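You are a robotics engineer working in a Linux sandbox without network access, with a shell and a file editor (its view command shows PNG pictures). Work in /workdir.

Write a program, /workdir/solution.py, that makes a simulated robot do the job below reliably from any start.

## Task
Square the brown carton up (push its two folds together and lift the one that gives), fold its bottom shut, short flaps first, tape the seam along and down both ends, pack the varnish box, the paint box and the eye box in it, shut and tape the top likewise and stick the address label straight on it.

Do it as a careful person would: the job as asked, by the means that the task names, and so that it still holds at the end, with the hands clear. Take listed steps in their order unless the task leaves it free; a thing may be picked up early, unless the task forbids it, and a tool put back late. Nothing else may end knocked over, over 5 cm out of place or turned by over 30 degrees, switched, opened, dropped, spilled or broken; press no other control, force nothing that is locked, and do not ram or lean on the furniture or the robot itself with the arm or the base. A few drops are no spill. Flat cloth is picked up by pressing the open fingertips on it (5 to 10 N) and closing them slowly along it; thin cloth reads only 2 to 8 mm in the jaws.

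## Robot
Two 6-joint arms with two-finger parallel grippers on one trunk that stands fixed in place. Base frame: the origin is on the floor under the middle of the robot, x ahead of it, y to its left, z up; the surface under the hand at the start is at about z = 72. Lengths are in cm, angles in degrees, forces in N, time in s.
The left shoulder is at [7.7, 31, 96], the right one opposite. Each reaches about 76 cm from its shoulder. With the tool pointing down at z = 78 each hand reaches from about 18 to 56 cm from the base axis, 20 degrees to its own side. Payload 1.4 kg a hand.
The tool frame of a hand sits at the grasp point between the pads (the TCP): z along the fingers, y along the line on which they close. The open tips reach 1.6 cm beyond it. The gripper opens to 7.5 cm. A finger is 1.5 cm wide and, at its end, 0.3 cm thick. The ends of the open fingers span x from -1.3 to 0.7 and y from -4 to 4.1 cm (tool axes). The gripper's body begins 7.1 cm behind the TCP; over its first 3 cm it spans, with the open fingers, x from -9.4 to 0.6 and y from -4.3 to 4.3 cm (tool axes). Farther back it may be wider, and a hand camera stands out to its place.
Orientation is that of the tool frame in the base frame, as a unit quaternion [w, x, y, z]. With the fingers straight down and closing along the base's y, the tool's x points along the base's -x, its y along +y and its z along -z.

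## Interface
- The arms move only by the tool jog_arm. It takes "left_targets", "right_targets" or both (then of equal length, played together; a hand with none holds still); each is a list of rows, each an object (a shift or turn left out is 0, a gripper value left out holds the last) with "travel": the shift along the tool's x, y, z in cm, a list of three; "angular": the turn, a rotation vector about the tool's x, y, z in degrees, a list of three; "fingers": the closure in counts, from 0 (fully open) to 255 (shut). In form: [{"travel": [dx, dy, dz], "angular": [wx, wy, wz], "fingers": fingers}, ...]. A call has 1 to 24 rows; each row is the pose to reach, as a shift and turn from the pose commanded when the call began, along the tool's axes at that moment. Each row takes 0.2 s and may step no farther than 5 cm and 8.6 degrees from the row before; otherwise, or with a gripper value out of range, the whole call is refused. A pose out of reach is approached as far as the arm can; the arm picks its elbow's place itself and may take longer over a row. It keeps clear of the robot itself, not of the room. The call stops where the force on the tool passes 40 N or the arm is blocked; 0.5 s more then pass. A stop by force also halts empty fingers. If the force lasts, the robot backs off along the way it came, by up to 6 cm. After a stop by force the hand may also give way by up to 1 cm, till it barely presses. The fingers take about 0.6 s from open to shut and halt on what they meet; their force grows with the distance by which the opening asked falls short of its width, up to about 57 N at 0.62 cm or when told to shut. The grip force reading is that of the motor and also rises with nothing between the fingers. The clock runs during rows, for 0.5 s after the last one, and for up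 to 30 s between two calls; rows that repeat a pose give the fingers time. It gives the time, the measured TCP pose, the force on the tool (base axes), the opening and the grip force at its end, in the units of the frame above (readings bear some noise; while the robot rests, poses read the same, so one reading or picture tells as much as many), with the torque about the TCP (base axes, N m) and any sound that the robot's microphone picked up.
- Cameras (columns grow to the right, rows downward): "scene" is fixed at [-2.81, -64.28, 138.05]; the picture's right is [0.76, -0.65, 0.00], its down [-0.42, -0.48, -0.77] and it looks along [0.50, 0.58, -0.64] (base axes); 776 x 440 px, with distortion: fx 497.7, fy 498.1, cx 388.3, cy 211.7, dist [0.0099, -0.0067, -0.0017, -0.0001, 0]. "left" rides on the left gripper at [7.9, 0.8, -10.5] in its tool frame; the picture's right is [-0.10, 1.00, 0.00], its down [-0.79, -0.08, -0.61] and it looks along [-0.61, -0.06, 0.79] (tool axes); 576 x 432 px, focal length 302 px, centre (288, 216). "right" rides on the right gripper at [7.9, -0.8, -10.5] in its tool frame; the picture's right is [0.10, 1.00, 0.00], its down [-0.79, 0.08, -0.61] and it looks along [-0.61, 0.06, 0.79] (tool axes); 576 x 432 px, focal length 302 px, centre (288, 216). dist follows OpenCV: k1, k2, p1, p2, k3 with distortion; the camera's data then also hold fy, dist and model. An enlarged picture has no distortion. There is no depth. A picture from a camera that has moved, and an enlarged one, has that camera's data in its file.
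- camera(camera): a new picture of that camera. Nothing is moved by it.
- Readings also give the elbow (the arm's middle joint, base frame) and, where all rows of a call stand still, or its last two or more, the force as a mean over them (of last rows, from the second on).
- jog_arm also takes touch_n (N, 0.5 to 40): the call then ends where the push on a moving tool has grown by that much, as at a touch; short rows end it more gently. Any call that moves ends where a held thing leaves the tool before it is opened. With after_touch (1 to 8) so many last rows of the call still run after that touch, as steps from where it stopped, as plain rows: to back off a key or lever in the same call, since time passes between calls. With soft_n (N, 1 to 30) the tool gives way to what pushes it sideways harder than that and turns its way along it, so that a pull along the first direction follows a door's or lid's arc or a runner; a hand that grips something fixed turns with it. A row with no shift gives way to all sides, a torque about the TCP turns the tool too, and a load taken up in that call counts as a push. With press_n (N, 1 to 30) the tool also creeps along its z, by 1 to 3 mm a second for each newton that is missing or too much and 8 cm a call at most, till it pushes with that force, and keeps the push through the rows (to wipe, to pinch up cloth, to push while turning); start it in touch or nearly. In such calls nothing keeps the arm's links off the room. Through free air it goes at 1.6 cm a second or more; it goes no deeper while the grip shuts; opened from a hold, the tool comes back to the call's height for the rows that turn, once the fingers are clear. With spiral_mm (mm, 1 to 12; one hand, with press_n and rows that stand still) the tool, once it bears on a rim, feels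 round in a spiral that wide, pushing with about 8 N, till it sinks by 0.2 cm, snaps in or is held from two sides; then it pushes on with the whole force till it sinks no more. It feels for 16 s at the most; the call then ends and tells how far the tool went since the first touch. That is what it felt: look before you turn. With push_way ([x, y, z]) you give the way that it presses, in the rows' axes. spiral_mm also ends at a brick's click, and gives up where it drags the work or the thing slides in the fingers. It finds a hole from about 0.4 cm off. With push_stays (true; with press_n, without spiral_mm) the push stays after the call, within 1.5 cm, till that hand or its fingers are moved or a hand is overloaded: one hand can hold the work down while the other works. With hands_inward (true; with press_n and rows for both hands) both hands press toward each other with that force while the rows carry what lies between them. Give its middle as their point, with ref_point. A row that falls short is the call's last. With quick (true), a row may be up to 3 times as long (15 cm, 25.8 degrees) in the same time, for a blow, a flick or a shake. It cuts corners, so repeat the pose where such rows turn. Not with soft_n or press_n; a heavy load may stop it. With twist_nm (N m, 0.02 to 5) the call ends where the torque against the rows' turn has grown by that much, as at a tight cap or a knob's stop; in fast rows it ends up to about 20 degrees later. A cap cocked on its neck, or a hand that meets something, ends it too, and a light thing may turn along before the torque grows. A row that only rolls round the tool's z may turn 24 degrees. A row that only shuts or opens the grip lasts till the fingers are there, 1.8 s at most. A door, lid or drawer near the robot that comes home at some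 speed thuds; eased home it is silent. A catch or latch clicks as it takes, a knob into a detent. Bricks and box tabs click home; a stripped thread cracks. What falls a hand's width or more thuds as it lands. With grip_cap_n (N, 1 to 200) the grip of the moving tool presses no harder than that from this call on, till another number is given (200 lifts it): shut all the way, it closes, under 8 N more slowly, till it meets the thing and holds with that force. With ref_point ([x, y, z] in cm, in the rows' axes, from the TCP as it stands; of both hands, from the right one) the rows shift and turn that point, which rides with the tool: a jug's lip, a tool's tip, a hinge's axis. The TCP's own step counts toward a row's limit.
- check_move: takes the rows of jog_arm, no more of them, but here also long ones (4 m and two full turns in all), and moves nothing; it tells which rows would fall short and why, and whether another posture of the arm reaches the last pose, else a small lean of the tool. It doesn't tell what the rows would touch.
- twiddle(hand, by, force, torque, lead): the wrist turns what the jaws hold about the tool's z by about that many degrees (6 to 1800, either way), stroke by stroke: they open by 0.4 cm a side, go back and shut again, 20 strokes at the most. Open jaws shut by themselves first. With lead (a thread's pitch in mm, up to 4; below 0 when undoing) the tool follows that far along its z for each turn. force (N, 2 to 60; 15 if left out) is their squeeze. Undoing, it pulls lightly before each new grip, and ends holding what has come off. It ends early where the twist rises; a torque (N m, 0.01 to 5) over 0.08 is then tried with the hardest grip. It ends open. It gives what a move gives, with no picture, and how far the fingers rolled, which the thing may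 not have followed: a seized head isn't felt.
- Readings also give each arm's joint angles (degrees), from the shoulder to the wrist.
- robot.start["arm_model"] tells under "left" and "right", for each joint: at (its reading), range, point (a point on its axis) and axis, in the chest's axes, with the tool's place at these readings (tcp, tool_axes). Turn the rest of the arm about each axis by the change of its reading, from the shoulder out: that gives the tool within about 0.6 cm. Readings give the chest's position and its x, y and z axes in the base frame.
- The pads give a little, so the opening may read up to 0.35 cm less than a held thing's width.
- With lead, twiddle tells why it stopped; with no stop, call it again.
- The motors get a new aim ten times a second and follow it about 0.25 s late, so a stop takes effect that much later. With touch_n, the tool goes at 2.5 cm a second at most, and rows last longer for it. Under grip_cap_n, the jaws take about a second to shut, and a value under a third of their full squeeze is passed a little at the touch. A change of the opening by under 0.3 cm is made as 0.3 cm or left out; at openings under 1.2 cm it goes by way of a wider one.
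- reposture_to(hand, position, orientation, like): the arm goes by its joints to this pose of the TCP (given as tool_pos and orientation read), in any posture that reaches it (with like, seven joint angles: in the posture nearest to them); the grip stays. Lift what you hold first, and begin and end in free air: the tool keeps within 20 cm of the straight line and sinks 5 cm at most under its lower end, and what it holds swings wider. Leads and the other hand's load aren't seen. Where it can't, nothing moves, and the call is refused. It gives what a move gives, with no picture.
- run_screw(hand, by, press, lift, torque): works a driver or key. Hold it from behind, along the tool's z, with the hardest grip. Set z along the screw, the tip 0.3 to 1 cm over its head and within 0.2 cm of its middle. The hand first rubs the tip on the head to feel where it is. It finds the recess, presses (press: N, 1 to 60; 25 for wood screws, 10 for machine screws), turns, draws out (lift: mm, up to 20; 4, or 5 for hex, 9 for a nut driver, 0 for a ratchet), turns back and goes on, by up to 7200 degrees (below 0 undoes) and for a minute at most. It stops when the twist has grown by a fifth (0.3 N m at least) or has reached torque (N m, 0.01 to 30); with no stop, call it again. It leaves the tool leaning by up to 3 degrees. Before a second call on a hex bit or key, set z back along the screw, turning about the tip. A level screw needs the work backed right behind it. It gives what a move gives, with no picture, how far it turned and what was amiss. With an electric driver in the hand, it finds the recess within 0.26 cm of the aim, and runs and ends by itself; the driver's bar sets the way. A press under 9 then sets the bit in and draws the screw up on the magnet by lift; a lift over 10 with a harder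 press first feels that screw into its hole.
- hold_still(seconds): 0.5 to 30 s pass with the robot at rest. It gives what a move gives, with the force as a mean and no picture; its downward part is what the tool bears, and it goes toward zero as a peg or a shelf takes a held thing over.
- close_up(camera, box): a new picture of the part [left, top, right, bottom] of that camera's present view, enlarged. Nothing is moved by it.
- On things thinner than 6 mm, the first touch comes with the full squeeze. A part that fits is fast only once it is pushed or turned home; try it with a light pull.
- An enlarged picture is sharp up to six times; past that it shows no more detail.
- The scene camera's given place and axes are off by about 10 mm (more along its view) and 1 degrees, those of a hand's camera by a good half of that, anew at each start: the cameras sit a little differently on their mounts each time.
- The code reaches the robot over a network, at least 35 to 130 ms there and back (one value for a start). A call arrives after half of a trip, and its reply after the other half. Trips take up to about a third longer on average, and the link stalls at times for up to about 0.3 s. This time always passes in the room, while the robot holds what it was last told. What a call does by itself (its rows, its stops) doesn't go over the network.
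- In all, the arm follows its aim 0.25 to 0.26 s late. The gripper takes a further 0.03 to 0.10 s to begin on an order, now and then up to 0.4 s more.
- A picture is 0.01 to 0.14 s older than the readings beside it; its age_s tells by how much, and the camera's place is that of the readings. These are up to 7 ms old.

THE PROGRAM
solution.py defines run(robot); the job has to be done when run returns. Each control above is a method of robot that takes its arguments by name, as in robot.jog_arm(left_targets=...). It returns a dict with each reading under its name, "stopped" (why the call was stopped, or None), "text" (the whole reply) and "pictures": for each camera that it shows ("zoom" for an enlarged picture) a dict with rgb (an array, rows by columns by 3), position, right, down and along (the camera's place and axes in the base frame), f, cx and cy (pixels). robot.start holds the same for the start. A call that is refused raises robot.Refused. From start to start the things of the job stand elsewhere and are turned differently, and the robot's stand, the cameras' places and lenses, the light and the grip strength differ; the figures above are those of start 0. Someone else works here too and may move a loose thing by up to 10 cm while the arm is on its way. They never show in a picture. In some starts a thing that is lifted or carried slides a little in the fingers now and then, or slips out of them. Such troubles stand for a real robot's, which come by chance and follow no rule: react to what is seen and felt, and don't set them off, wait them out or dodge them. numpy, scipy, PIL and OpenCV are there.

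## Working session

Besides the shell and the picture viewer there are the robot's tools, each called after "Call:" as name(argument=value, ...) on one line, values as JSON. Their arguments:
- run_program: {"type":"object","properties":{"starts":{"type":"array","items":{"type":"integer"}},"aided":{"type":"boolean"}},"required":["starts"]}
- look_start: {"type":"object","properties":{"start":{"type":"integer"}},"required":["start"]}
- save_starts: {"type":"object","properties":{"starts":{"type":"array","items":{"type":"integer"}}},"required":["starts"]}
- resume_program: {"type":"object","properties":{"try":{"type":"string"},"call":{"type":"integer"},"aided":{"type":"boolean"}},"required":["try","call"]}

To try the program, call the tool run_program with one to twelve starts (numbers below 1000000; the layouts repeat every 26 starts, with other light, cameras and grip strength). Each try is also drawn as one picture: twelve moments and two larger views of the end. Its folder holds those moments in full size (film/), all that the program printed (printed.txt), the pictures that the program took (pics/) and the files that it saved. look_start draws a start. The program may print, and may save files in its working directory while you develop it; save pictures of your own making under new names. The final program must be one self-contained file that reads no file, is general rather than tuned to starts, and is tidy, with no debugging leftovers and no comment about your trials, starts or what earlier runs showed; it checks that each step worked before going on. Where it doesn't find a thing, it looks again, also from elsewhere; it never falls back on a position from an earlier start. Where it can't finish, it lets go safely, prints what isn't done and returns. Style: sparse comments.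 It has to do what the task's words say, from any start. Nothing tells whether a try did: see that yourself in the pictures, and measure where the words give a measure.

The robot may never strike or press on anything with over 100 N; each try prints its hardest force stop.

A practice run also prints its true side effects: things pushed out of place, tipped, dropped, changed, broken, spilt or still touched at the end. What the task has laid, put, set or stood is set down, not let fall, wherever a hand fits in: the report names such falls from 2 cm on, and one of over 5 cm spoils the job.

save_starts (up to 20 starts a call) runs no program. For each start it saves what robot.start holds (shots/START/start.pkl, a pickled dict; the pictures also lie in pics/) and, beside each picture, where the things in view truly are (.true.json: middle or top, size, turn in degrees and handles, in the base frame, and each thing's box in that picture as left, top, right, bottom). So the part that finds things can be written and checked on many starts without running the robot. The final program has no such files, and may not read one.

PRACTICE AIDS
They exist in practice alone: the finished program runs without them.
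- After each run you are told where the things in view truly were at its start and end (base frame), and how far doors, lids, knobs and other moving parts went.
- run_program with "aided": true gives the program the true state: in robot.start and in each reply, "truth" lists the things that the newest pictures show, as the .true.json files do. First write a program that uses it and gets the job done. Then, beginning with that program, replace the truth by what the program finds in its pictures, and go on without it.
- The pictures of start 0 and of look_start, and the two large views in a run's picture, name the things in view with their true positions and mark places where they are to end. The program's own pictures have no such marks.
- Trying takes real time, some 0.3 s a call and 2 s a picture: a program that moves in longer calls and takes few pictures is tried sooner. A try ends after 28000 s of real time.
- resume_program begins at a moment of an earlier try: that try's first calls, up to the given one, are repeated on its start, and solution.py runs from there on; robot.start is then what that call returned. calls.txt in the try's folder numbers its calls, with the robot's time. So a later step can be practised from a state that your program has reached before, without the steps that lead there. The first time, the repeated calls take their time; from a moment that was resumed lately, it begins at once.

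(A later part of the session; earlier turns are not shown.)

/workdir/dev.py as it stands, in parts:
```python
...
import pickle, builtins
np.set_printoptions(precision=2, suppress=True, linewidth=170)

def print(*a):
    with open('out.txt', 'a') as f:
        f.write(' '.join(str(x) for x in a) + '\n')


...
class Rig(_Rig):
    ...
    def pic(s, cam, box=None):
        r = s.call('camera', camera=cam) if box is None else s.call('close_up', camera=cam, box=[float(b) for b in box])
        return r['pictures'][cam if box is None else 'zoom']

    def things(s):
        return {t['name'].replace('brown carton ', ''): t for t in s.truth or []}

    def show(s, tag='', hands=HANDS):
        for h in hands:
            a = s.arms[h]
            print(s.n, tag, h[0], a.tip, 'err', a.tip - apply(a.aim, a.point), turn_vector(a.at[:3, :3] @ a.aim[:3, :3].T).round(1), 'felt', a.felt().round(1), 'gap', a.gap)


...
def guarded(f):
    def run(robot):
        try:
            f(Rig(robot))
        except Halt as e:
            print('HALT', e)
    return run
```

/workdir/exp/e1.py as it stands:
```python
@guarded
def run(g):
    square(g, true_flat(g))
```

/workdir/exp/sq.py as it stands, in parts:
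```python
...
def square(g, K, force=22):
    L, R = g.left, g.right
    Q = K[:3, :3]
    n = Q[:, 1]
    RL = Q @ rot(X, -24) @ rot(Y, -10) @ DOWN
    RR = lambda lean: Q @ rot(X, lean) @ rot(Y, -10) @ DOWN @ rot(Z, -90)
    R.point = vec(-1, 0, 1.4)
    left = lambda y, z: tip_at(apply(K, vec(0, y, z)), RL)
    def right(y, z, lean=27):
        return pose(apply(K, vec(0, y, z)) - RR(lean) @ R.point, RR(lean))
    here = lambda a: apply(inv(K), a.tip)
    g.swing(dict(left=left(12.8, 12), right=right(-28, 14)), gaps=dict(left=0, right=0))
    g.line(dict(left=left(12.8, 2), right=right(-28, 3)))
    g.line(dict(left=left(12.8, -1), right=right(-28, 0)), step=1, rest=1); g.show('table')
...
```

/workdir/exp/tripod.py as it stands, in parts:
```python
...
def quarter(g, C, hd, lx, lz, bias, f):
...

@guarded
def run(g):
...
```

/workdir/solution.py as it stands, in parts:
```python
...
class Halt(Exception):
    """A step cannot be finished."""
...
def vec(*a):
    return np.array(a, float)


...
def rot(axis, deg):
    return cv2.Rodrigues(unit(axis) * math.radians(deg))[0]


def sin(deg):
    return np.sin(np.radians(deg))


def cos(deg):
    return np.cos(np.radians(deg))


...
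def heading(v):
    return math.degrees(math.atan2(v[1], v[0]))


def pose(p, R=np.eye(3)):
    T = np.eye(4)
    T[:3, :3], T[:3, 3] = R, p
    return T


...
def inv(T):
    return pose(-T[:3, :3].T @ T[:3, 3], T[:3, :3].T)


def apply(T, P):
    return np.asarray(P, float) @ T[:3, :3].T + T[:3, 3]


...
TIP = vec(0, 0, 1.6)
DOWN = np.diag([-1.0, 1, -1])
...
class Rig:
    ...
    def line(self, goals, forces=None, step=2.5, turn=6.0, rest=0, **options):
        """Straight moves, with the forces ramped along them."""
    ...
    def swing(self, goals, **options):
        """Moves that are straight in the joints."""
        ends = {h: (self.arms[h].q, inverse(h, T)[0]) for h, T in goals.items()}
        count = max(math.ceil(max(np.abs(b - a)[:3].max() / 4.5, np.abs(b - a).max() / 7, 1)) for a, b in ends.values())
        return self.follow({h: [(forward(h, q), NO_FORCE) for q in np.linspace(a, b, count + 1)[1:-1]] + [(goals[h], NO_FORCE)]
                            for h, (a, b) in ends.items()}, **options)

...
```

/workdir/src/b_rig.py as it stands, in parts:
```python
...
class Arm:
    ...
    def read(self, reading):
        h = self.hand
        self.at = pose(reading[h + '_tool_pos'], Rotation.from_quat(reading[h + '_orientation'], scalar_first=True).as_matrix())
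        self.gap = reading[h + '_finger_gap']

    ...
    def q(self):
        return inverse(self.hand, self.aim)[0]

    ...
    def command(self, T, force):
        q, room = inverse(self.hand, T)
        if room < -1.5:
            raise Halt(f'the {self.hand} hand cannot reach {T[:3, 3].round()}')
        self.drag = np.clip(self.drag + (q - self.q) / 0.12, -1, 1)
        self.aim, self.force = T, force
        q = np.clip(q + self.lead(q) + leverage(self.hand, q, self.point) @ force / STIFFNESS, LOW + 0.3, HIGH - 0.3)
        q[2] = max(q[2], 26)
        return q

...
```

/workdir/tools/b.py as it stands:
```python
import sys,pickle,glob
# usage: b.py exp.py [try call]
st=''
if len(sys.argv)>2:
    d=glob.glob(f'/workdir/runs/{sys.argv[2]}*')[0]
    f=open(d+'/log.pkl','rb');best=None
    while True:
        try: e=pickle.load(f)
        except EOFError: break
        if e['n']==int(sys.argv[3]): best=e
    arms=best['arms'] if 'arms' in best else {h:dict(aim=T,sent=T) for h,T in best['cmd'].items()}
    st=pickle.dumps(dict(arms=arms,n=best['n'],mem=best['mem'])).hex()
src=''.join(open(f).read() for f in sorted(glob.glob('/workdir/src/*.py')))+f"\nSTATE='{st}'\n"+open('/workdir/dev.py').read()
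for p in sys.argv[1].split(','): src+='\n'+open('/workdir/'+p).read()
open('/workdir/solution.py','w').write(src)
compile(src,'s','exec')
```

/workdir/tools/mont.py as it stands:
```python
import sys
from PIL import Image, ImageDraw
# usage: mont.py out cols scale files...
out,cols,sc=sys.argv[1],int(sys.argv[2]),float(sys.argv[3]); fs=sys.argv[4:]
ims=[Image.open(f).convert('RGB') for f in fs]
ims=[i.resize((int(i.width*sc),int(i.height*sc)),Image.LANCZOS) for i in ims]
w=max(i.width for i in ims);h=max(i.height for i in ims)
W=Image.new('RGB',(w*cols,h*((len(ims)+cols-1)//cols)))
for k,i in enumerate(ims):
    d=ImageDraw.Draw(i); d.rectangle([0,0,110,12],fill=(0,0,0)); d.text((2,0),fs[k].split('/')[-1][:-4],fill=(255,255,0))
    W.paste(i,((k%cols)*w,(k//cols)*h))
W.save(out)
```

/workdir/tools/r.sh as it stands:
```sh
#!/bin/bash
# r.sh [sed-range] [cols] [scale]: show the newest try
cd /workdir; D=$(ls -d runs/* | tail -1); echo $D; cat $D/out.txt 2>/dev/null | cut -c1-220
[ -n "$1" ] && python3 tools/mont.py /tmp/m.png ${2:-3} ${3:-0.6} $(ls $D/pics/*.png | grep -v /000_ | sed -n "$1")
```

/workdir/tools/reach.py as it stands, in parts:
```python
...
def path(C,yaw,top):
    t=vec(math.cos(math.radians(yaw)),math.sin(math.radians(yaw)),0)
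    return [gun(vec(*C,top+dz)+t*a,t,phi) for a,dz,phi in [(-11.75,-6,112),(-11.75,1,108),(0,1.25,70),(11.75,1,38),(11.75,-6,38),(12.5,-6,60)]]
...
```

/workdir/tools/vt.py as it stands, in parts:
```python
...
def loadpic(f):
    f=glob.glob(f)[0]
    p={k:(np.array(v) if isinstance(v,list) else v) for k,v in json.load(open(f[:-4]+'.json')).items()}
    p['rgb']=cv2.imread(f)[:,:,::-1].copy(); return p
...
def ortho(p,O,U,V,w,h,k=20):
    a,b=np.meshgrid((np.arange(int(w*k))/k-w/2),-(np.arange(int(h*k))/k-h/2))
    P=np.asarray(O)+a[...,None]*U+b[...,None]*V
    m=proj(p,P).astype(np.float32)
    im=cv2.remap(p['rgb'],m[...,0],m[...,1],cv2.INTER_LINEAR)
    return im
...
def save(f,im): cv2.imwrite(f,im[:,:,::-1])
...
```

```bash
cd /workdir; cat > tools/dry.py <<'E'
"""dry.py start: kinematic dry run of solution.py (hands go exactly to their aims) to catch Halts."""
import sys,pickle,json,glob,os,traceback
s=int(sys.argv[1])%26
src=open('/workdir/solution.py').read()
start=pickle.load(open(f'/workdir/shots/{s}/start.pkl','rb'))
tr={}
for f in glob.glob(f'/workdir/shots/{s}/pics/*.true.json'):
    for t in json.load(open(f))['things']: tr[t['name']]=t
start['truth']=list(tr.values())
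os.makedirs('/tmp/dry',exist_ok=True);os.chdir('/tmp/dry')
for f in glob.glob('*'): os.remove(f)
M={'DRY':True};exec(compile(src,'/workdir/solution.py','exec'),M)
class Fake:
    Refused=Exception
    def __init__(s): s.start=start
R=M['_Rig'];n=[0,0]
def call(self,name,**a):
    n[0]+=1;n[1]+=len(a.get('left_targets') or a.get('right_targets') or [])
    for h,arm in self.arms.items():
        arm.at=arm.aim
        for r in a.get(h+'_targets',[]):
            if 'fingers' in r: arm.gap=7.5*(1-r['fingers']/255)
    p=start['pictures'];return dict(stopped=None,pictures={**p,'zoom':p['scene']},text='')
R.call=call
try: M['run'](Fake())
except Exception: traceback.print_exc(limit=-3)
out=open('out.txt').read().splitlines() if os.path.exists('out.txt') else []
print('\n'.join(l[:200] for l in (out if len(sys.argv)>2 else out[-1:])));print('calls',n[0],'rows',n[1])
E
sed -i 's/@ DOWN @ rot(Z, -90)/@ DOWN @ rot(Z, -62)/; s/if g.things()\[.right wall.\]\[.now.\] > 5:/if DRY or g.things()["right wall"]["now"] > 5:/' exp/sq.py
sed -i 's/^np.set_printoptions(precision=2, suppress=True, linewidth=170)/&\nDRY = globals().get("DRY", False)/' dev.py
python3 - <<'E'
s=open('/workdir/dev.py').read()
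s=s.replace("""        except Halt as e:
            print('HALT', e)""","""        except Halt as e:
            import traceback
            print('HALT', e, [(f.name, f.lineno) for f in traceback.extract_tb(e.__traceback__)][1:-2])""")
open('/workdir/dev.py','w').write(s)
s=open('/workdir/src/b_rig.py').read()
s=s.replace("cannot reach {T[:3, 3].round()}'","cannot reach {T[:3, 3].round()} {q.round()}'")
open('/workdir/src/b_rig.py','w').write(s)
E
python3 tools/b.py exp/sq.py,exp/e1.py; python3 tools/dry.py 51
```

```text
32  C [38.8, -19.5, 72.2] -90.0 0 Bb=0 Bf=0 Bl=0 Br=-0 Tb=0 Tf=0 Tl=0 wl=2 wr=2
calls 32 rows 94
```

Call:
run_program(starts=[51], aided=true)

```text
start 51: the program ran to its end; ended at 42 s after 41 calls; force stops 0; side effects: none; picture: runs/029_start51/film.png
truly, at the start (base frame, cm): varnish box middle [27.7, -1.8, 74.1], turned -62.0 degrees; brown carton inside top [34.3, -19.5, 79.8], turned -90.0 degrees; paint box middle [38.4, -1.2, 73.6], turned -148.0 degrees; eye box middle [38.5, 21.2, 73.4], turned 71.0 degrees; address label middle [50.3, 7.0, 79.5], turned -90.0 degrees; folded yellow t-shirt middle [41.5, 54.5, 75.0], turned -89.0 degrees; folded blue t-shirt middle [40.7, 54.9, 73.0], turned -91.0 degrees; brown carton back wall middle [38.8, -34.5, 73.1], turned to 178.0 degrees (shut 90.0, open 0.0); brown carton left wall middle [38.8, -16.5, 72.8], turned to 2.0 degrees (shut 90.0, open 0.0); brown carton front bottom flap middle [29.9, -19.5, 72.2], turned to 0.0 degrees (shut 90.0, open 0.0); brown carton left bottom flap middle [30.3, -16.5, 72.8], turned to 0.0 degrees (shut 90.0, open 0.0); brown carton back bottom flap middle [29.9, -34.5, 73.1], turned to 0.0 degrees (shut 90.0,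 open 0.0); brown carton right wall middle [38.8, -37.5, 72.4], turned to 2.0 degrees (shut 90.0, open 0.0); brown carton right bottom flap middle [30.3, -37.5, 72.4], turned to -0.0 degrees (shut 90.0, open 0.0); brown carton left top flap middle [47.3, -16.5, 72.8], turned to 0.0 degrees (shut 90.0, open 0.0); brown carton front top flap middle [47.7, -19.5, 72.2], turned to 0.0 degrees (shut 90.0, open 0.0)
truly, at the end (base frame, cm): brown carton middle [38.0, -22.6, 72.2], turned -93.0 degrees; varnish box middle [27.7, -0.9, 74.1], turned -62.0 degrees; paint box middle [38.4, -1.3, 73.6], turned -148.0 degrees; eye box middle [38.5, 21.2, 73.4], turned 71.0 degrees; address label middle [50.3, 7.0, 79.5], turned -90.0 degrees; brown carton back wall middle [37.9, -25.3, 87.3], turned to 100.6 degrees (shut 90.0, open 0.0); brown carton right wall middle [37.5, -34.7, 79.7], turned to 79.4 degrees (shut 90.0, open 0.0); brown carton back top flap middle [46.8, -25.7, 87.3], turned to -0.0 degrees (shut 90.0, open 0.0); brown carton back bottom flap middle [29.0, -24.9, 87.3], turned to -0.0 degrees (shut 90.0, open 0.0); brown carton right top flap middle [45.9, -35.0, 79.7], turned to -0.0 degrees (shut 90.0, open 0.0); brown carton right bottom flap middle [29.0, -34.3, 79.7], turned to -0.0 degrees (shut 90.0, open 0.0); label feeder middle [52.9, 7.0, 75.7], turned -90.0 degrees; brown carton left bottom flap middle [29.9, -13.0, 79.8], turned to 1.3 degrees (shut 90.0, open 0.0); brown carton front bottom flap middle [29.1, -22.2, 72.2], turned to 0.1 degrees (shut 90.0, open 0.0); red tape gun middle [40.2, -59.6, 74.9], turned 10.0 degrees; leaflet middle [69.2, -27.0, 85.3], turned -90.0 degrees
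truly, parts that move: brown carton back wall turns from 90 (shut) to 0 (open) degrees: 178 at the start, 45 to 178 on the way, 100.6 at the end; brown carton left wall turns from 90 (shut) to 0 (open) degrees: 2 at the start, 2 to 96.3 on the way, 96.3 at the end; brown carton front bottom flap turns from 90 (shut) to 0 (open) degrees: 0 at the start, 0 to 0.1 on the way, 0.1 at the end; brown carton left bottom flap turns from 90 (shut) to 0 (open) degrees: 0 at the start, 0 to 1.8 on the way, 1.3 at the end; brown carton back bottom flap turns from 90 (shut) to 0 (open) degrees: 0 at the start, 0 to 0 on the way, -0 at the end; brown carton right wall turns from 90 (shut) to 0 (open) degrees: 2 at the start, 2 to 135 on the way, 79.4 at the end; brown carton right bottom flap turns from 90 (shut) to 0 (open) degrees: -0 at the start, -0 to -0 on the way, -0 at the end; brown carton left top flap turns from 90 (shut) to 0 (open) degrees: 0 at the start, 0 to 0 on the way, -0 at the end
```

```bash
cd /workdir && tools/r.sh 1,16p 4 0.5
```

```text
runs/029_start51
3 table l [39.53 -8.08 72.77] err [ 0.73 -1.38  1.77] [-2.7 -1.8  0.1] felt [-0.  -0.6 -3.7] gap 0.0
3 table r [ 38.77 -47.72  73.08] err [-0.03 -0.22  1.08] [-0.2 -0.1  0.1] felt [ 1.5  1.1 -5.7] gap 0.0
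4 touch l [39.45 -9.59 72.82] err [0.65 1.11 0.64] [ 1.5 -0.3  1. ] felt [ 0.  -4.1 -4.6] gap 0.0
4 touch r [ 39.54 -44.76  73.15] err [ 0.74 -1.76  0.57] [-3.2 -1.7 -0.4] felt [ 0.6  3.  -3.4] gap 0.0
5  C None None None Bb=0 Bl=0 Br=-0 Tb=0 Tf=0 Tl=0 Tr=-0 wl=2 wr=2
6 12 l [39.53 -9.85 73.07] err [ 0.73 -0.26  0.3 ] [ 0.1 -1.6  0.6] felt [ -0.8 -12.4  -5.9] gap 0.0
6 12 r [ 38.68 -44.51  73.07] err [-0.12  0.25 -0.01] [-0.   1.   0.8] felt [ 0.7 12.  -2.3] gap 0.0
7 up l [39.53 -9.84 73.05] err [ 0.73 -0.25  0.28] [-0.  -1.5  0.4] felt [ -0.7 -12.3  -5.9] gap 0.0
7 up r [ 38.41 -44.32  76.18] err [-0.39  0.45  0.1 ] [0.6 1.1 0.6] felt [ 0.9 11.8 -0.9] gap 0.0
8 12 C None None None Bf=0 Bl=0 Br=-0 Tb=0 Tf=-0 Tl=0 Tr=-0 wl=2 wr=2
9 17 l [39.53 -9.96 73.14] err [ 0.73 -0.37  0.37] [-0.5 -2.1  0.5] felt [ -1.2 -16.6  -6.7] gap 0.0
9 17 r [ 38.22 -44.34  73.01] err [-0.58  0.42 -0.07] [0.5 0.9 0.5] felt [ 0.4 16.8 -1.8] gap 0.0
10 up l [39.53 -9.96 73.14] err [ 0.73 -0.37  0.37] [-0.5 -2.1  0.5] felt [ -1.2 -16.6  -6.7] gap 0.0
10 up r [ 38.02 -44.1   76.24] err [-0.78  0.66  0.16] [1.3 1.9 0.5] felt [ 1.4 16.6 -1.6] gap 0.0
11 17 C None None None Bf=0 Bl=0 Br=-0 Tb=0 Tf=-0 Tl=0 Tr=-0 wl=2 wr=2
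12 22 l [ 39.54 -10.09  73.18] err [ 0.74 -0.5   0.41] [-0.7 -2.3  0.2] felt [ -1.1 -21.5  -7.8] gap 0.0
12 22 r [ 37.89 -44.06  72.93] err [-0.91  0.7  -0.15] [1.2 1.9 0.5] felt [ 0.9 21.5 -1.8] gap 0.0
13 up l [ 39.54 -10.09  73.18] err [ 0.74 -0.5   0.41] [-0.7 -2.3  0.2] felt [ -1.1 -21.5  -7.8] gap 0.0
13 up r [ 37.83 -43.95  76.21] err [-0.97  0.82  0.13] [1.7 2.4 0.4] felt [ 1.7 21.5 -1.6] gap 0.0
14 22 C None None None Bf=0 Bl=0 Br=-0 Tb=0 Tf=-0 Tl=0 Tr=-0 wl=2 wr=2
15 27 l [ 39.57 -10.22  73.25] err [ 0.77 -0.63  0.48] [-1.1 -2.5  0.1] felt [ -1.2 -26.1  -8.8] gap 0.0
15 27 r [ 37.59 -43.89  72.92] err [-1.21  0.87 -0.16] [1.8 2.5 0.5] felt [ 1.3 26.3 -2. ] gap 0.0
16 up l [ 39.57 -10.22  73.25] err [ 0.77 -0.63  0.48] [-1.1 -2.5  0.1] felt [ -1.2 -26.1  -8.8] gap 0.0
16 up r [ 37.35 -43.3   76.73] err [-1.45  1.46  0.65] [3.1 3.6 0.4] felt [ 2.6 26.5 -4.6] gap 0.0
17 27 C None None None Bb=-0 Bf=0 Bl=-0 Br=-0 Tb=-0 Tf=0 Tl=-0 Tr=-0 wl=16 wr=16
(np.float64(-26.991061877333568), np.float64(3.699270677653704)) -23.799640574792214
18 20 l [39.44 -9.81 72.92] err [0.64 0.41 0.15] [ 0.5 -1.   0. ] felt [ -0.4 -11.2  -6.5] gap 0.0
18 20 r [ 37.06 -43.84  76.89] err [-1.74  2.07 -0.82] [4.4 3.5 0. ] felt [0.3 6.8 0.5] gap 0.0
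19 20 C None None None Bb=-0 Bf=0 Bl=-0 Br=-0 Tb=-0 Tf=0 Tl=-0 Tr=-0 wl=16 wr=16
20 35 l [39.43 -9.72 72.85] err [0.63 0.5  0.08] [ 0.9 -0.7  0.6] felt [-0.3 -7.6 -5.6] gap 0.0
20 35 r [ 37.67 -43.26  80.44] err [-1.13  0.85 -0.74] [1.9 2.4 0.1] felt [ 0.3  4.8 -0.4] gap 0.0
21 35 C None None None Bb=-0 Bf=0 Bl=-0 Br=-0 Tb=-0 Tf=0 Tl=-0 Tr=-0 wl=14 wr=14
22 50 l [39.43 -9.68 72.84] err [0.63 0.54 0.07] [ 1.  -0.5  0.5] felt [-0.2 -6.8 -5.5] gap 0.0
22 50 r [ 37.97 -42.19  83.61] err [-0.83 -0.73 -0.46] [-1.5  1.9 -0.6] felt [ 0.8  6.7 -2.2] gap 0.0
23 50 C None None None Bb=-0 Bf=0 Bl=-0 Br=-0 Tb=-0 Tf=0 Tl=-0 Tr=-0 wl=14 wr=14
24 65 l [39.43 -9.66 72.83] err [0.63 0.56 0.06] [ 1.2 -0.5  0.6] felt [-0.2 -5.9 -5.3] gap 0.0
24 65 r [ 38.3  -39.38  86.02] err [-0.5  -1.22 -0.16] [-3.   1.1 -0.6] felt [ 0.5  6.9 -3.1] gap 0.0
25 65 C None None None Bb=-0 Bf=0 Bl=-0 Br=-0 Tb=-0 Tf=0 Tl=-0 Tr=-0 wl=45 wr=45
26 80 l [39.43 -9.61 72.85] err [0.63 0.61 0.08] [ 1.2 -0.4  0.8] felt [-0.1 -5.1 -5.3] gap 0.0
26 80 r [ 37.86 -34.22  86.77] err [-0.94  0.2  -0.58] [0.5 2.1 0.3] felt [ 0.4  2.9 -1.8] gap 0.0
27 80 C [38.1, -19.0, 72.3] -94.0 0 Bb=-0 Bl=-0 Br=-0 Tb=-0 Tf=0 Tl=-0 Tr=-0 wl=70 wr=70
28 92 l [39.44 -9.62 72.86] err [0.64 0.6  0.09] [ 1.2 -0.4  0.8] felt [-0.1 -5.2 -5.3] gap 0.0
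28 92 r [ 38.01 -31.21  87.31] err [-0.79  0.09 -0.26] [ 0.2  1.9 -0.3] felt [ 0.9  2.7 -4.5] gap 0.0
29 92 C [38.1, -19.0, 72.3] -93.0 1 Bb=-0 Bl=-0 Br=-0 Tb=-0 Tf=0 Tl=-0 Tr=-0 wl=82 wr=82
30 104 l [39.44 -9.62 72.86] err [0.64 0.6  0.09] [ 1.2 -0.4  0.8] felt [-0.1 -5.2 -5.3] gap 0.0
30 104 r [ 38.05 -29.58  87.28] err [-0.75 -1.39  0.15] [-3.1  1.6 -0.7] felt [ 0.7  5.6 -5.5] gap 0.0
31 104 C None None None Bb=-0 Bf=0 Bl=-0 Br=-0 Tb=-0 Tf=0 Tl=-0 Tr=-0 wl=90 wr=90
33 left off C [38.0, -19.5, 72.2] -93.0 0 Bb=-0 Bf=0 Bl=-0 Br=-0 Tb=-0 Tr=-0 wr=96
35 120 C [38.0, -19.5, 72.2] -93.0 0 Bb=-0 Bf=0 Bl=2 Br=-0 Tb=-0 Tr=-0 wr=113
37 135 C [37.9, -22.1, 72.2] -93.0 0 Bb=-0 Bf=0 Bl=1 Br=-0 Tb=-0 Tf=0 Tr=-0 wr=135
37  l [38.86  3.7  92.79] err [ 0.06 -0.08  0.02] [-0.1 -0.2  0. ] felt [-0.2  0.2  0.1] gap 0.0
37  r [ 38.11 -21.38  82.67] err [-0.69 -0.17 -0.51] [ 0.   2.1 -0.3] felt [ 0.6  0.4 -6.1] gap 0.0
39  C [38.0, -22.6, 72.2] -93.0 0 Bb=-0 Bf=0 Bl=1 Br=-0 Tb=-0 Tr=-0 wr=113
41  C [38.0, -22.6, 72.2] -93.0 0 Bb=-0 Bf=0 Bl=1 Br=-0 Tb=-0 Tr=-0 wr=79
```

```bash
cd /workdir
cat >> dev.py <<'E'


def true_tube(g):
    """Frame on the front wall's outer face: x to the top, y to the left wall, z to the back wall."""
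    t = g.things()
    th = next((t[k]['now'] for k in ('right wall', 'left wall') if k in t), 180 - t['back wall']['now'] if 'back wall' in t else 90)
    d, n = vec(0, -cos(th), sin(th)) * 15, vec(0, sin(th), cos(th)) * 0.175
    mid = dict(front=vec(0, 0, 0.175), left=vec(0, 10.5, 0.35) + d / 2 + n, right=vec(0, -10.5, 0.35) + d / 2 - n, back=vec(0, 0, 0.525) + d)
    P = [(vec(-4.5, 0, 7.8), t['inside']['top'])]
    for w, m in mid.items():
        k = 'brown carton' if w == 'front' else w + ' wall'
        if k in t:
            P.append((m, t[k]['centre']))
        for e, s in (('bottom', -1), ('top', 1)):
            if f'{w} {e} flap' in t:
                P.append((m + X * s * (5.1 if w in ('front', 'back') else 4.7), t[f'{w} {e} flap']['pivot']))
    A, B = np.array([p[0] for p in P]), np.array([p[1] for p in P], float)
    R = Rotation.align_vectors(B - B.mean(0), A - A.mean(0))[0].as_matrix()
    return pose(B.mean(0) - R @ A.mean(0), R), th


def flaps(g, tag='', cam='scene', box=None):
    g.pic(cam, box)
    t = g.things()
    K, th = true_tube(g)
    print(g.n, tag, 'C', apply(K, vec(0, 0, 7.85)).round(1), 'hd %.0f' % (heading(K[:3, 1]) - 90), 'top', K[:3, 0].round(2), 'roll %.0f th %.1f' % (K[2, 1] * 57, th),
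          ' '.join(sorted(('%s=%.0f' % (n.split()[-2][0].upper() + n[0], v['now'])) for n, v in t.items() if 'flap' in n and abs(v['now']) > 1.5)))
    return K, th
E
cat > exp/sq.py <<'E'
def true_flat(g):
    t = g.things()['inside']
    R = rot(Z, t['yaw'] + 90)
    return pose(vec(t['top'][0], t['top'][1], 72) + 4.5 * R[:, 0], R)


def square(g, K):
    L, R = g.left, g.right
    Q = K[:3, :3]
    n = Q[:, 1]
    RL = Q @ rot(X, -26) @ rot(Y, -3) @ DOWN
    RR = Q @ rot(X, 29) @ rot(Y, -3) @ DOWN
    gl, gr = 0.2, 1.25
    L.point, R.point = vec(0, -gl / 2 - 0.3, 1.6), vec(0, gr / 2 + 0.3, 1.6)
    left = lambda y, z: pose(apply(K, vec(-1, y, z)) - RL @ L.point, RL)
    right = lambda y, z: pose(apply(K, vec(-1, y, z)) - RR @ R.point, RR)
    here = lambda a: apply(inv(K), a.tip)
    g.swing(dict(left=left(12.5, 12), right=right(-28, 14)), gaps=dict(left=gl, right=gr))
    g.line(dict(left=left(12.5, 2), right=right(-28, 3)))
    g.line(dict(left=left(12.5, -0.7), right=right(-28, 0)), step=1, rest=1); g.show('table')
    zl, zr = here(L)[2], here(R)[2]
    g.line(dict(left=left(8.5, zl - 0.6), right=right(-23.5, zr - 0.5)), step=1, rest=1); g.show('touch')
    yl, yr = here(L)[1], here(R)[1]
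    F = lambda f, down=0: dict(left=-n * f - Z * (3 + f / 4), right=n * f - Z * down)
    g.line(dict(left=left(yl, zl), right=right(yr, zr)), F(12, 2), rest=1)
    g.line(dict(left=left(yl, zl), right=right(yr, zr + 3)), F(14), step=0.7, rest=1)
    for f in range(16, 36, 2):
        ok = g.line(dict(left=left(yl, zl), right=right(yr, zr + 3)), F(f), rest=2)
        if flaps(g, f, 'right', [280, 200, 320, 230])[1] > 5 or DRY or not ok:
            break
    else:
        raise Halt('shut')
    g.show('gave')
    yl, yr = here(L)[1], here(R)[1]
    y0 = yr + 15 * cos(15)
    def corner(a, r=15):
        return y0 - r * cos(a), zr - 0.5 + r * sin(a)
    for a, f in [(22, 14), (35, 10), (50, 8), (65, 6), (80, 5), (92, 4), (104, 4)]:
        g.line(dict(left=left(yl, zl), right=right(*corner(a))), F(f, f * a / 70), step=1.5); g.show(a, ['right']); flaps(g, a, cam='right')
    g.line(dict(left=left(yl + 5, zl + 12), right=right(*corner(108))), dict(right=-8 * Z), step=2); flaps(g, 'left off')
    g.line(dict(left=left(yl + 14, zl + 20), right=right(*corner(120))), dict(right=-8 * Z), step=2); flaps(g, 120)
    g.line(dict(right=right(*corner(135))), dict(right=-8 * Z), step=1.5, rest=2); flaps(g, 135); g.show('', ['right'])
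    g.line(dict(right=right(*corner(115, 15.5))), step=1.5); flaps(g)
    g.line(dict(right=right(*corner(100, 20))), step=1.5)
    L.point = R.point = TIP
    return flaps(g)
E
python3 - <<'E'
s=open('/workdir/exp/tripod.py').read()
open('/workdir/exp/tripod.py','w').write(s[:s.index('@guarded')])
E
cat > exp/e1.py <<'E'
@guarded
def run(g):
    K, th = square(g, true_flat(g))
    quarter(g, apply(K, vec(0, -7.5 * cos(max(th, 80)), 0))[:2], heading(K[:3, 0]), 12.6, 7.8, 0 * Z, 7)
E
python3 tools/b.py exp/sq.py,exp/tripod.py,exp/e1.py; for s in $(seq 0 25); do echo -n "$s: "; python3 tools/dry.py $s | tr '\n' ' ' | cut -c1-150; echo; done
```

```text
0: HALT the left hand cannot reach [47.  2. 85.] [26. 74. 18. 85. 65. -3.] [('run', 467), ('square', 406), ('swing', 247), ('follow', 294)] calls 0 rows 

1: 57  C [ 33.5 -14.9  79.9] hd -0 top [ 1. -0. -0.] roll 0 th 2.0  calls 57 rows 170 

2: HALT the right hand cannot reach [ 36. -22. 101.] [11. 25. 70. 91. 84.  4.] [('run', 467), ('square', 406), ('swing', 247), ('follow', 294)] calls 0 r

3: HALT the right hand cannot reach [ 43. -21.  96.] [ 9. 42. 54. 90. 78.  2.] [('run', 467), ('square', 406), ('swing', 247), ('follow', 294)] calls 0 r

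4: 57  C [ 38.8 -14.5  79.9] hd 0 top [1. 0. 0.] roll -0 th 2.0  calls 57 rows 169 

5: HALT the right hand cannot reach [ 39. -35.  99.] [-11.  30.  67.  90.  81. -11.] [('run', 467), ('square', 406), ('swing', 247), ('follow', 294)] cal

6: HALT the right hand cannot reach [ 37. -31. 101.] [-5. 23. 71. 91. 84. -6.] [('run', 467), ('square', 406), ('swing', 247), ('follow', 294)] calls 0 r

7: HALT the right hand cannot reach [ 44. -27.  96.] [-1. 43. 52. 91. 77. -3.] [('run', 467), ('square', 406), ('swing', 247), ('follow', 294)] calls 0 r

8: HALT the right hand cannot reach [ 43. -47.  88.] [-31.  58.  45.  90.  66. -33.] [('run', 467), ('square', 406), ('swing', 247), ('follow', 294)] cal

9: HALT the left hand cannot reach [47.  6. 85.] [22. 75. 18. 89. 65. -8.] [('run', 467), ('square', 406), ('swing', 247), ('follow', 294)] calls 0 rows 

10: 57  C [ 39.7 -13.8  79.9] hd -2 top [ 1.   -0.04  0.  ] roll 0 th 2.0  calls 57 rows 172 

11: HALT the right hand cannot reach [ 41. -38.  96.] [-14.  40.  58.  91.  81. -21.] [('run', 467), ('square', 406), ('swing', 247), ('follow', 294)] cal

12: HALT the right hand cannot reach [ 43. -35.  94.] [-12.  44.  56.  90.  77. -14.] [('run', 467), ('square', 406), ('swing', 247), ('follow', 294)] cal

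13: HALT the right hand cannot reach [ 37. -18.  80.] [-10.  58. 145. -90.  23.  78.] [('run', 468), ('quarter', 450), ('line', 240), ('follow', 294)] cal

14: HALT the right hand cannot reach [ 36. -17.  84.] [ -2.  46. 163. -95.  47.  93.] [('run', 468), ('quarter', 449), ('line', 240), ('follow', 294)] cal

15: HALT the right hand cannot reach [ 46. -29.  93.] [-5. 49. 48. 90. 75. -7.] [('run', 467), ('square', 406), ('swing', 247), ('follow', 294)] calls 0 r

16: 57  C [ 45.9 -14.9  79.9] hd -2 top [ 1.   -0.03  0.  ] roll -0 th 2.0  calls 57 rows 174 

17: HALT the right hand cannot reach [ 43. -42.  93.] [-21.  49.  49.  91.  76. -24.] [('run', 467), ('square', 406), ('swing', 247), ('follow', 294)] cal

18: HALT the right hand cannot reach [ 46. -24.  90.] [  4.  55.  45.  90.  72. -16.] [('run', 467), ('square', 406), ('swing', 247), ('follow', 294)] cal

19: HALT the right hand cannot reach [ 46. -27.  86.] [-15.  63.  61.  90.  51.  62.] [('run', 468), ('quarter', 461), ('line', 240), ('follow', 294)] cal

20: HALT the right hand cannot reach [ 37. -13.  99.] [23. 33. 60. 90. 82. 18.] [('run', 467), ('square', 406), ('swing', 247), ('follow', 294)] calls 0 r

21: HALT the right hand cannot reach [ 38. -24.  80.] [-21.  59. 148. -91.  22.  77.] [('run', 468), ('quarter', 450), ('line', 240), ('follow', 294)] cal

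22: 57  C [ 46.3 -10.1  79.9] hd 2 top [ 1.    0.04 -0.  ] roll -0 th 2.0  calls 57 rows 169 

23: HALT the right hand cannot reach [ 46. -17.  80.] [ -3.  61. 135. -92.  43.  90.] [('run', 468), ('quarter', 449), ('line', 240), ('follow', 294)] cal

24: HALT the right hand cannot reach [ 46. -28.  91.] [ -1.  55.  45.  91.  76. -17.] [('run', 467), ('square', 406), ('swing', 247), ('follow', 294)] cal

25: 57  C [ 38.8 -19.5  79.9] hd -0 top [ 1. -0.  0.] roll 0 th 2.0  calls 57 rows 169 
```

```bash
cd /workdir && cat > /tmp/a.py <<'E'
import json,glob,pickle
exec(open('src/a_kin.py').read())
np.set_printoptions(precision=0,suppress=True,linewidth=170)
for s in range(26):
    tr={}
    for f in glob.glob(f'shots/{s}/pics/*.true.json'):
        for t in json.load(open(f))['things']: tr[t['name']]=t
    t=tr['brown carton inside'];R=rot(Z,t['yaw']+90);K=pose(vec(t['top'][0],t['top'][1],72)+4.5*R[:,0],R)
    o='%2d K %4.0f %4.0f %4.0f'%(s,K[0,3],K[1,3],heading(R[:,0]))
    for n in ['varnish box','paint box','eye box','address label','red tape gun','leaflet']:
        if n in tr: o+=' |%s %3.0f %3.0f %4.0f'%(n[0],*tr[n]['centre'][:2],tr[n]['yaw'])
    print(o)
E
python3 /tmp/a.py; python3 - <<'E'
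import sys; sys.path.insert(0,'/workdir/tools')
from vt import *
ims=[]
for s in range(26):
    p=loadpic(f'/workdir/shots/{s}/pics/*scene.png')
    im=ortho(p,vec(48,-20,72),vec(0,-1,0),vec(1,0,0),110,72,2.7)
    cv2.putText(im,str(s),(2,14),0,.5,(255,255,0),1)
    for x in range(20,81,10):
        for y in range(-70,31,10): cv2.circle(im,(int((-20-y+55)*2.7),int((48+36-x)*2.7)),2 if (y==0 and x==40) else 1,(0,255,255),-1)
    ims.append(im)
ims+=[ims[0]*0]*4
save('/tmp/m.png',np.vstack([np.hstack(ims[i:i+6]) for i in range(0,30,6)]))
E
```

```text
 0 K   45  -16  -32 |v  36   8   95 |p  46   8  126 |e  45  21   63 |a  60   5  -77
 1 K   34  -15    0 |v  47  15   96 |p  28  20 -146 |e  33   1   19 |a  57   8  -68 |l  64 -26  -92
 2 K   51  -21   20 |v  42   8 -131 |p  56  20   82 |e  45  21   25 |a  53   3 -104
 3 K   43  -12   12 |v  52  24  -13 |p  54  10  -84 |e  62   6 -154 |a  64  18  -91
 4 K   39  -14    0 |v  31  29   90 |p  27   3 -145 |e  27  20 -170 |a  50  12  -90 |l  69 -22  -90
 5 K   44  -30   -2 |v  30   1   90 |p  43  -7  -99 |e  49  13  163 |a  55   2  -90
 6 K   45  -24    1 |v  46  13  144 |p  33  14 -100 |e  40  -3 -171 |a  59  10  -91
 7 K   50  -19    2 |v  41   2  -89 |p  59  25   -7 |e  47  12  164 |a  61  11 -119
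 8 K   44  -20    0 |v  32   3  -90 |p  48   7   90 |e  31  16   61 |a  55   7  -90
 9 K   49   -9  -32 |v  36  30  -94 |p  42  12  -89 |e  49  27   93 |a  51  13 -108
10 K   40  -14   -2 |v  31  16  -85 |p  51  12   73 |e  42  13  -93 |a  49  28 -102
11 K   36  -22   12 |v  30  -3 -179 |p  36  22 -175 |e  43  -0  -81 |a  53   4  -76
12 K   43  -22    1 |v  36  11  140 |p  40  -2 -154 |e  38  23  108 |a  60   7  -90
13 K   36   -6   10 |v  32  23   -7 |p  39  13   85 |e  44  27 -158 |a  58  16  -79 |l  68 -15  -89
14 K   40   -0   -8 |v  27  18  -90 |p  36  18  -90 |e  38  28 -127 |a  50  22  -90
15 K   47  -17    1 |v  41   2  -89 |p  55  10  170 |e  45  22 -134 |a  68  10 -119
16 K   46  -15   -2 |v  44  14   21 |p  42   5    4 |e  38  29 -117 |a  65  15 -107
17 K   44  -22    1 |v  30  -3  -49 |p  42  -3  -49 |e  33  15  -34 |a  54   6 -100
18 K   37   -6   25 |v  31  13   88 |p  45  14  138 |e  32  32  112 |a  50  29  -58
19 K   43  -10    7 |v  45  23 -121 |p  43   9   11 |e  33  12  169 |a  60  13  -55
20 K   43  -10   13 |v  40  21  -48 |p  59  31 -127 |e  49   9  -17 |a  68  13  -78
21 K   39  -10    0 |v  43  30 -133 |p  47   6  173 |e  29  29  164 |a  50  17  -90
22 K   46  -10    2 |v  47  16  124 |p  56  16   98 |e  49  32  -75 |a  66  16 -102
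23 K   48   -1   -4 |v  48  22 -103 |p  54  37 -104 |e  40  36  145 |a  59  21 -105
24 K   43  -13   25 |v  47  13 -133 |p  36  21  -94 |e  47  27   14 |a  61  15  -72
25 K   39  -20    0 |v  28  -2  -62 |p  38  -1 -148 |e  38  21   71 |a  50   7  -90
```

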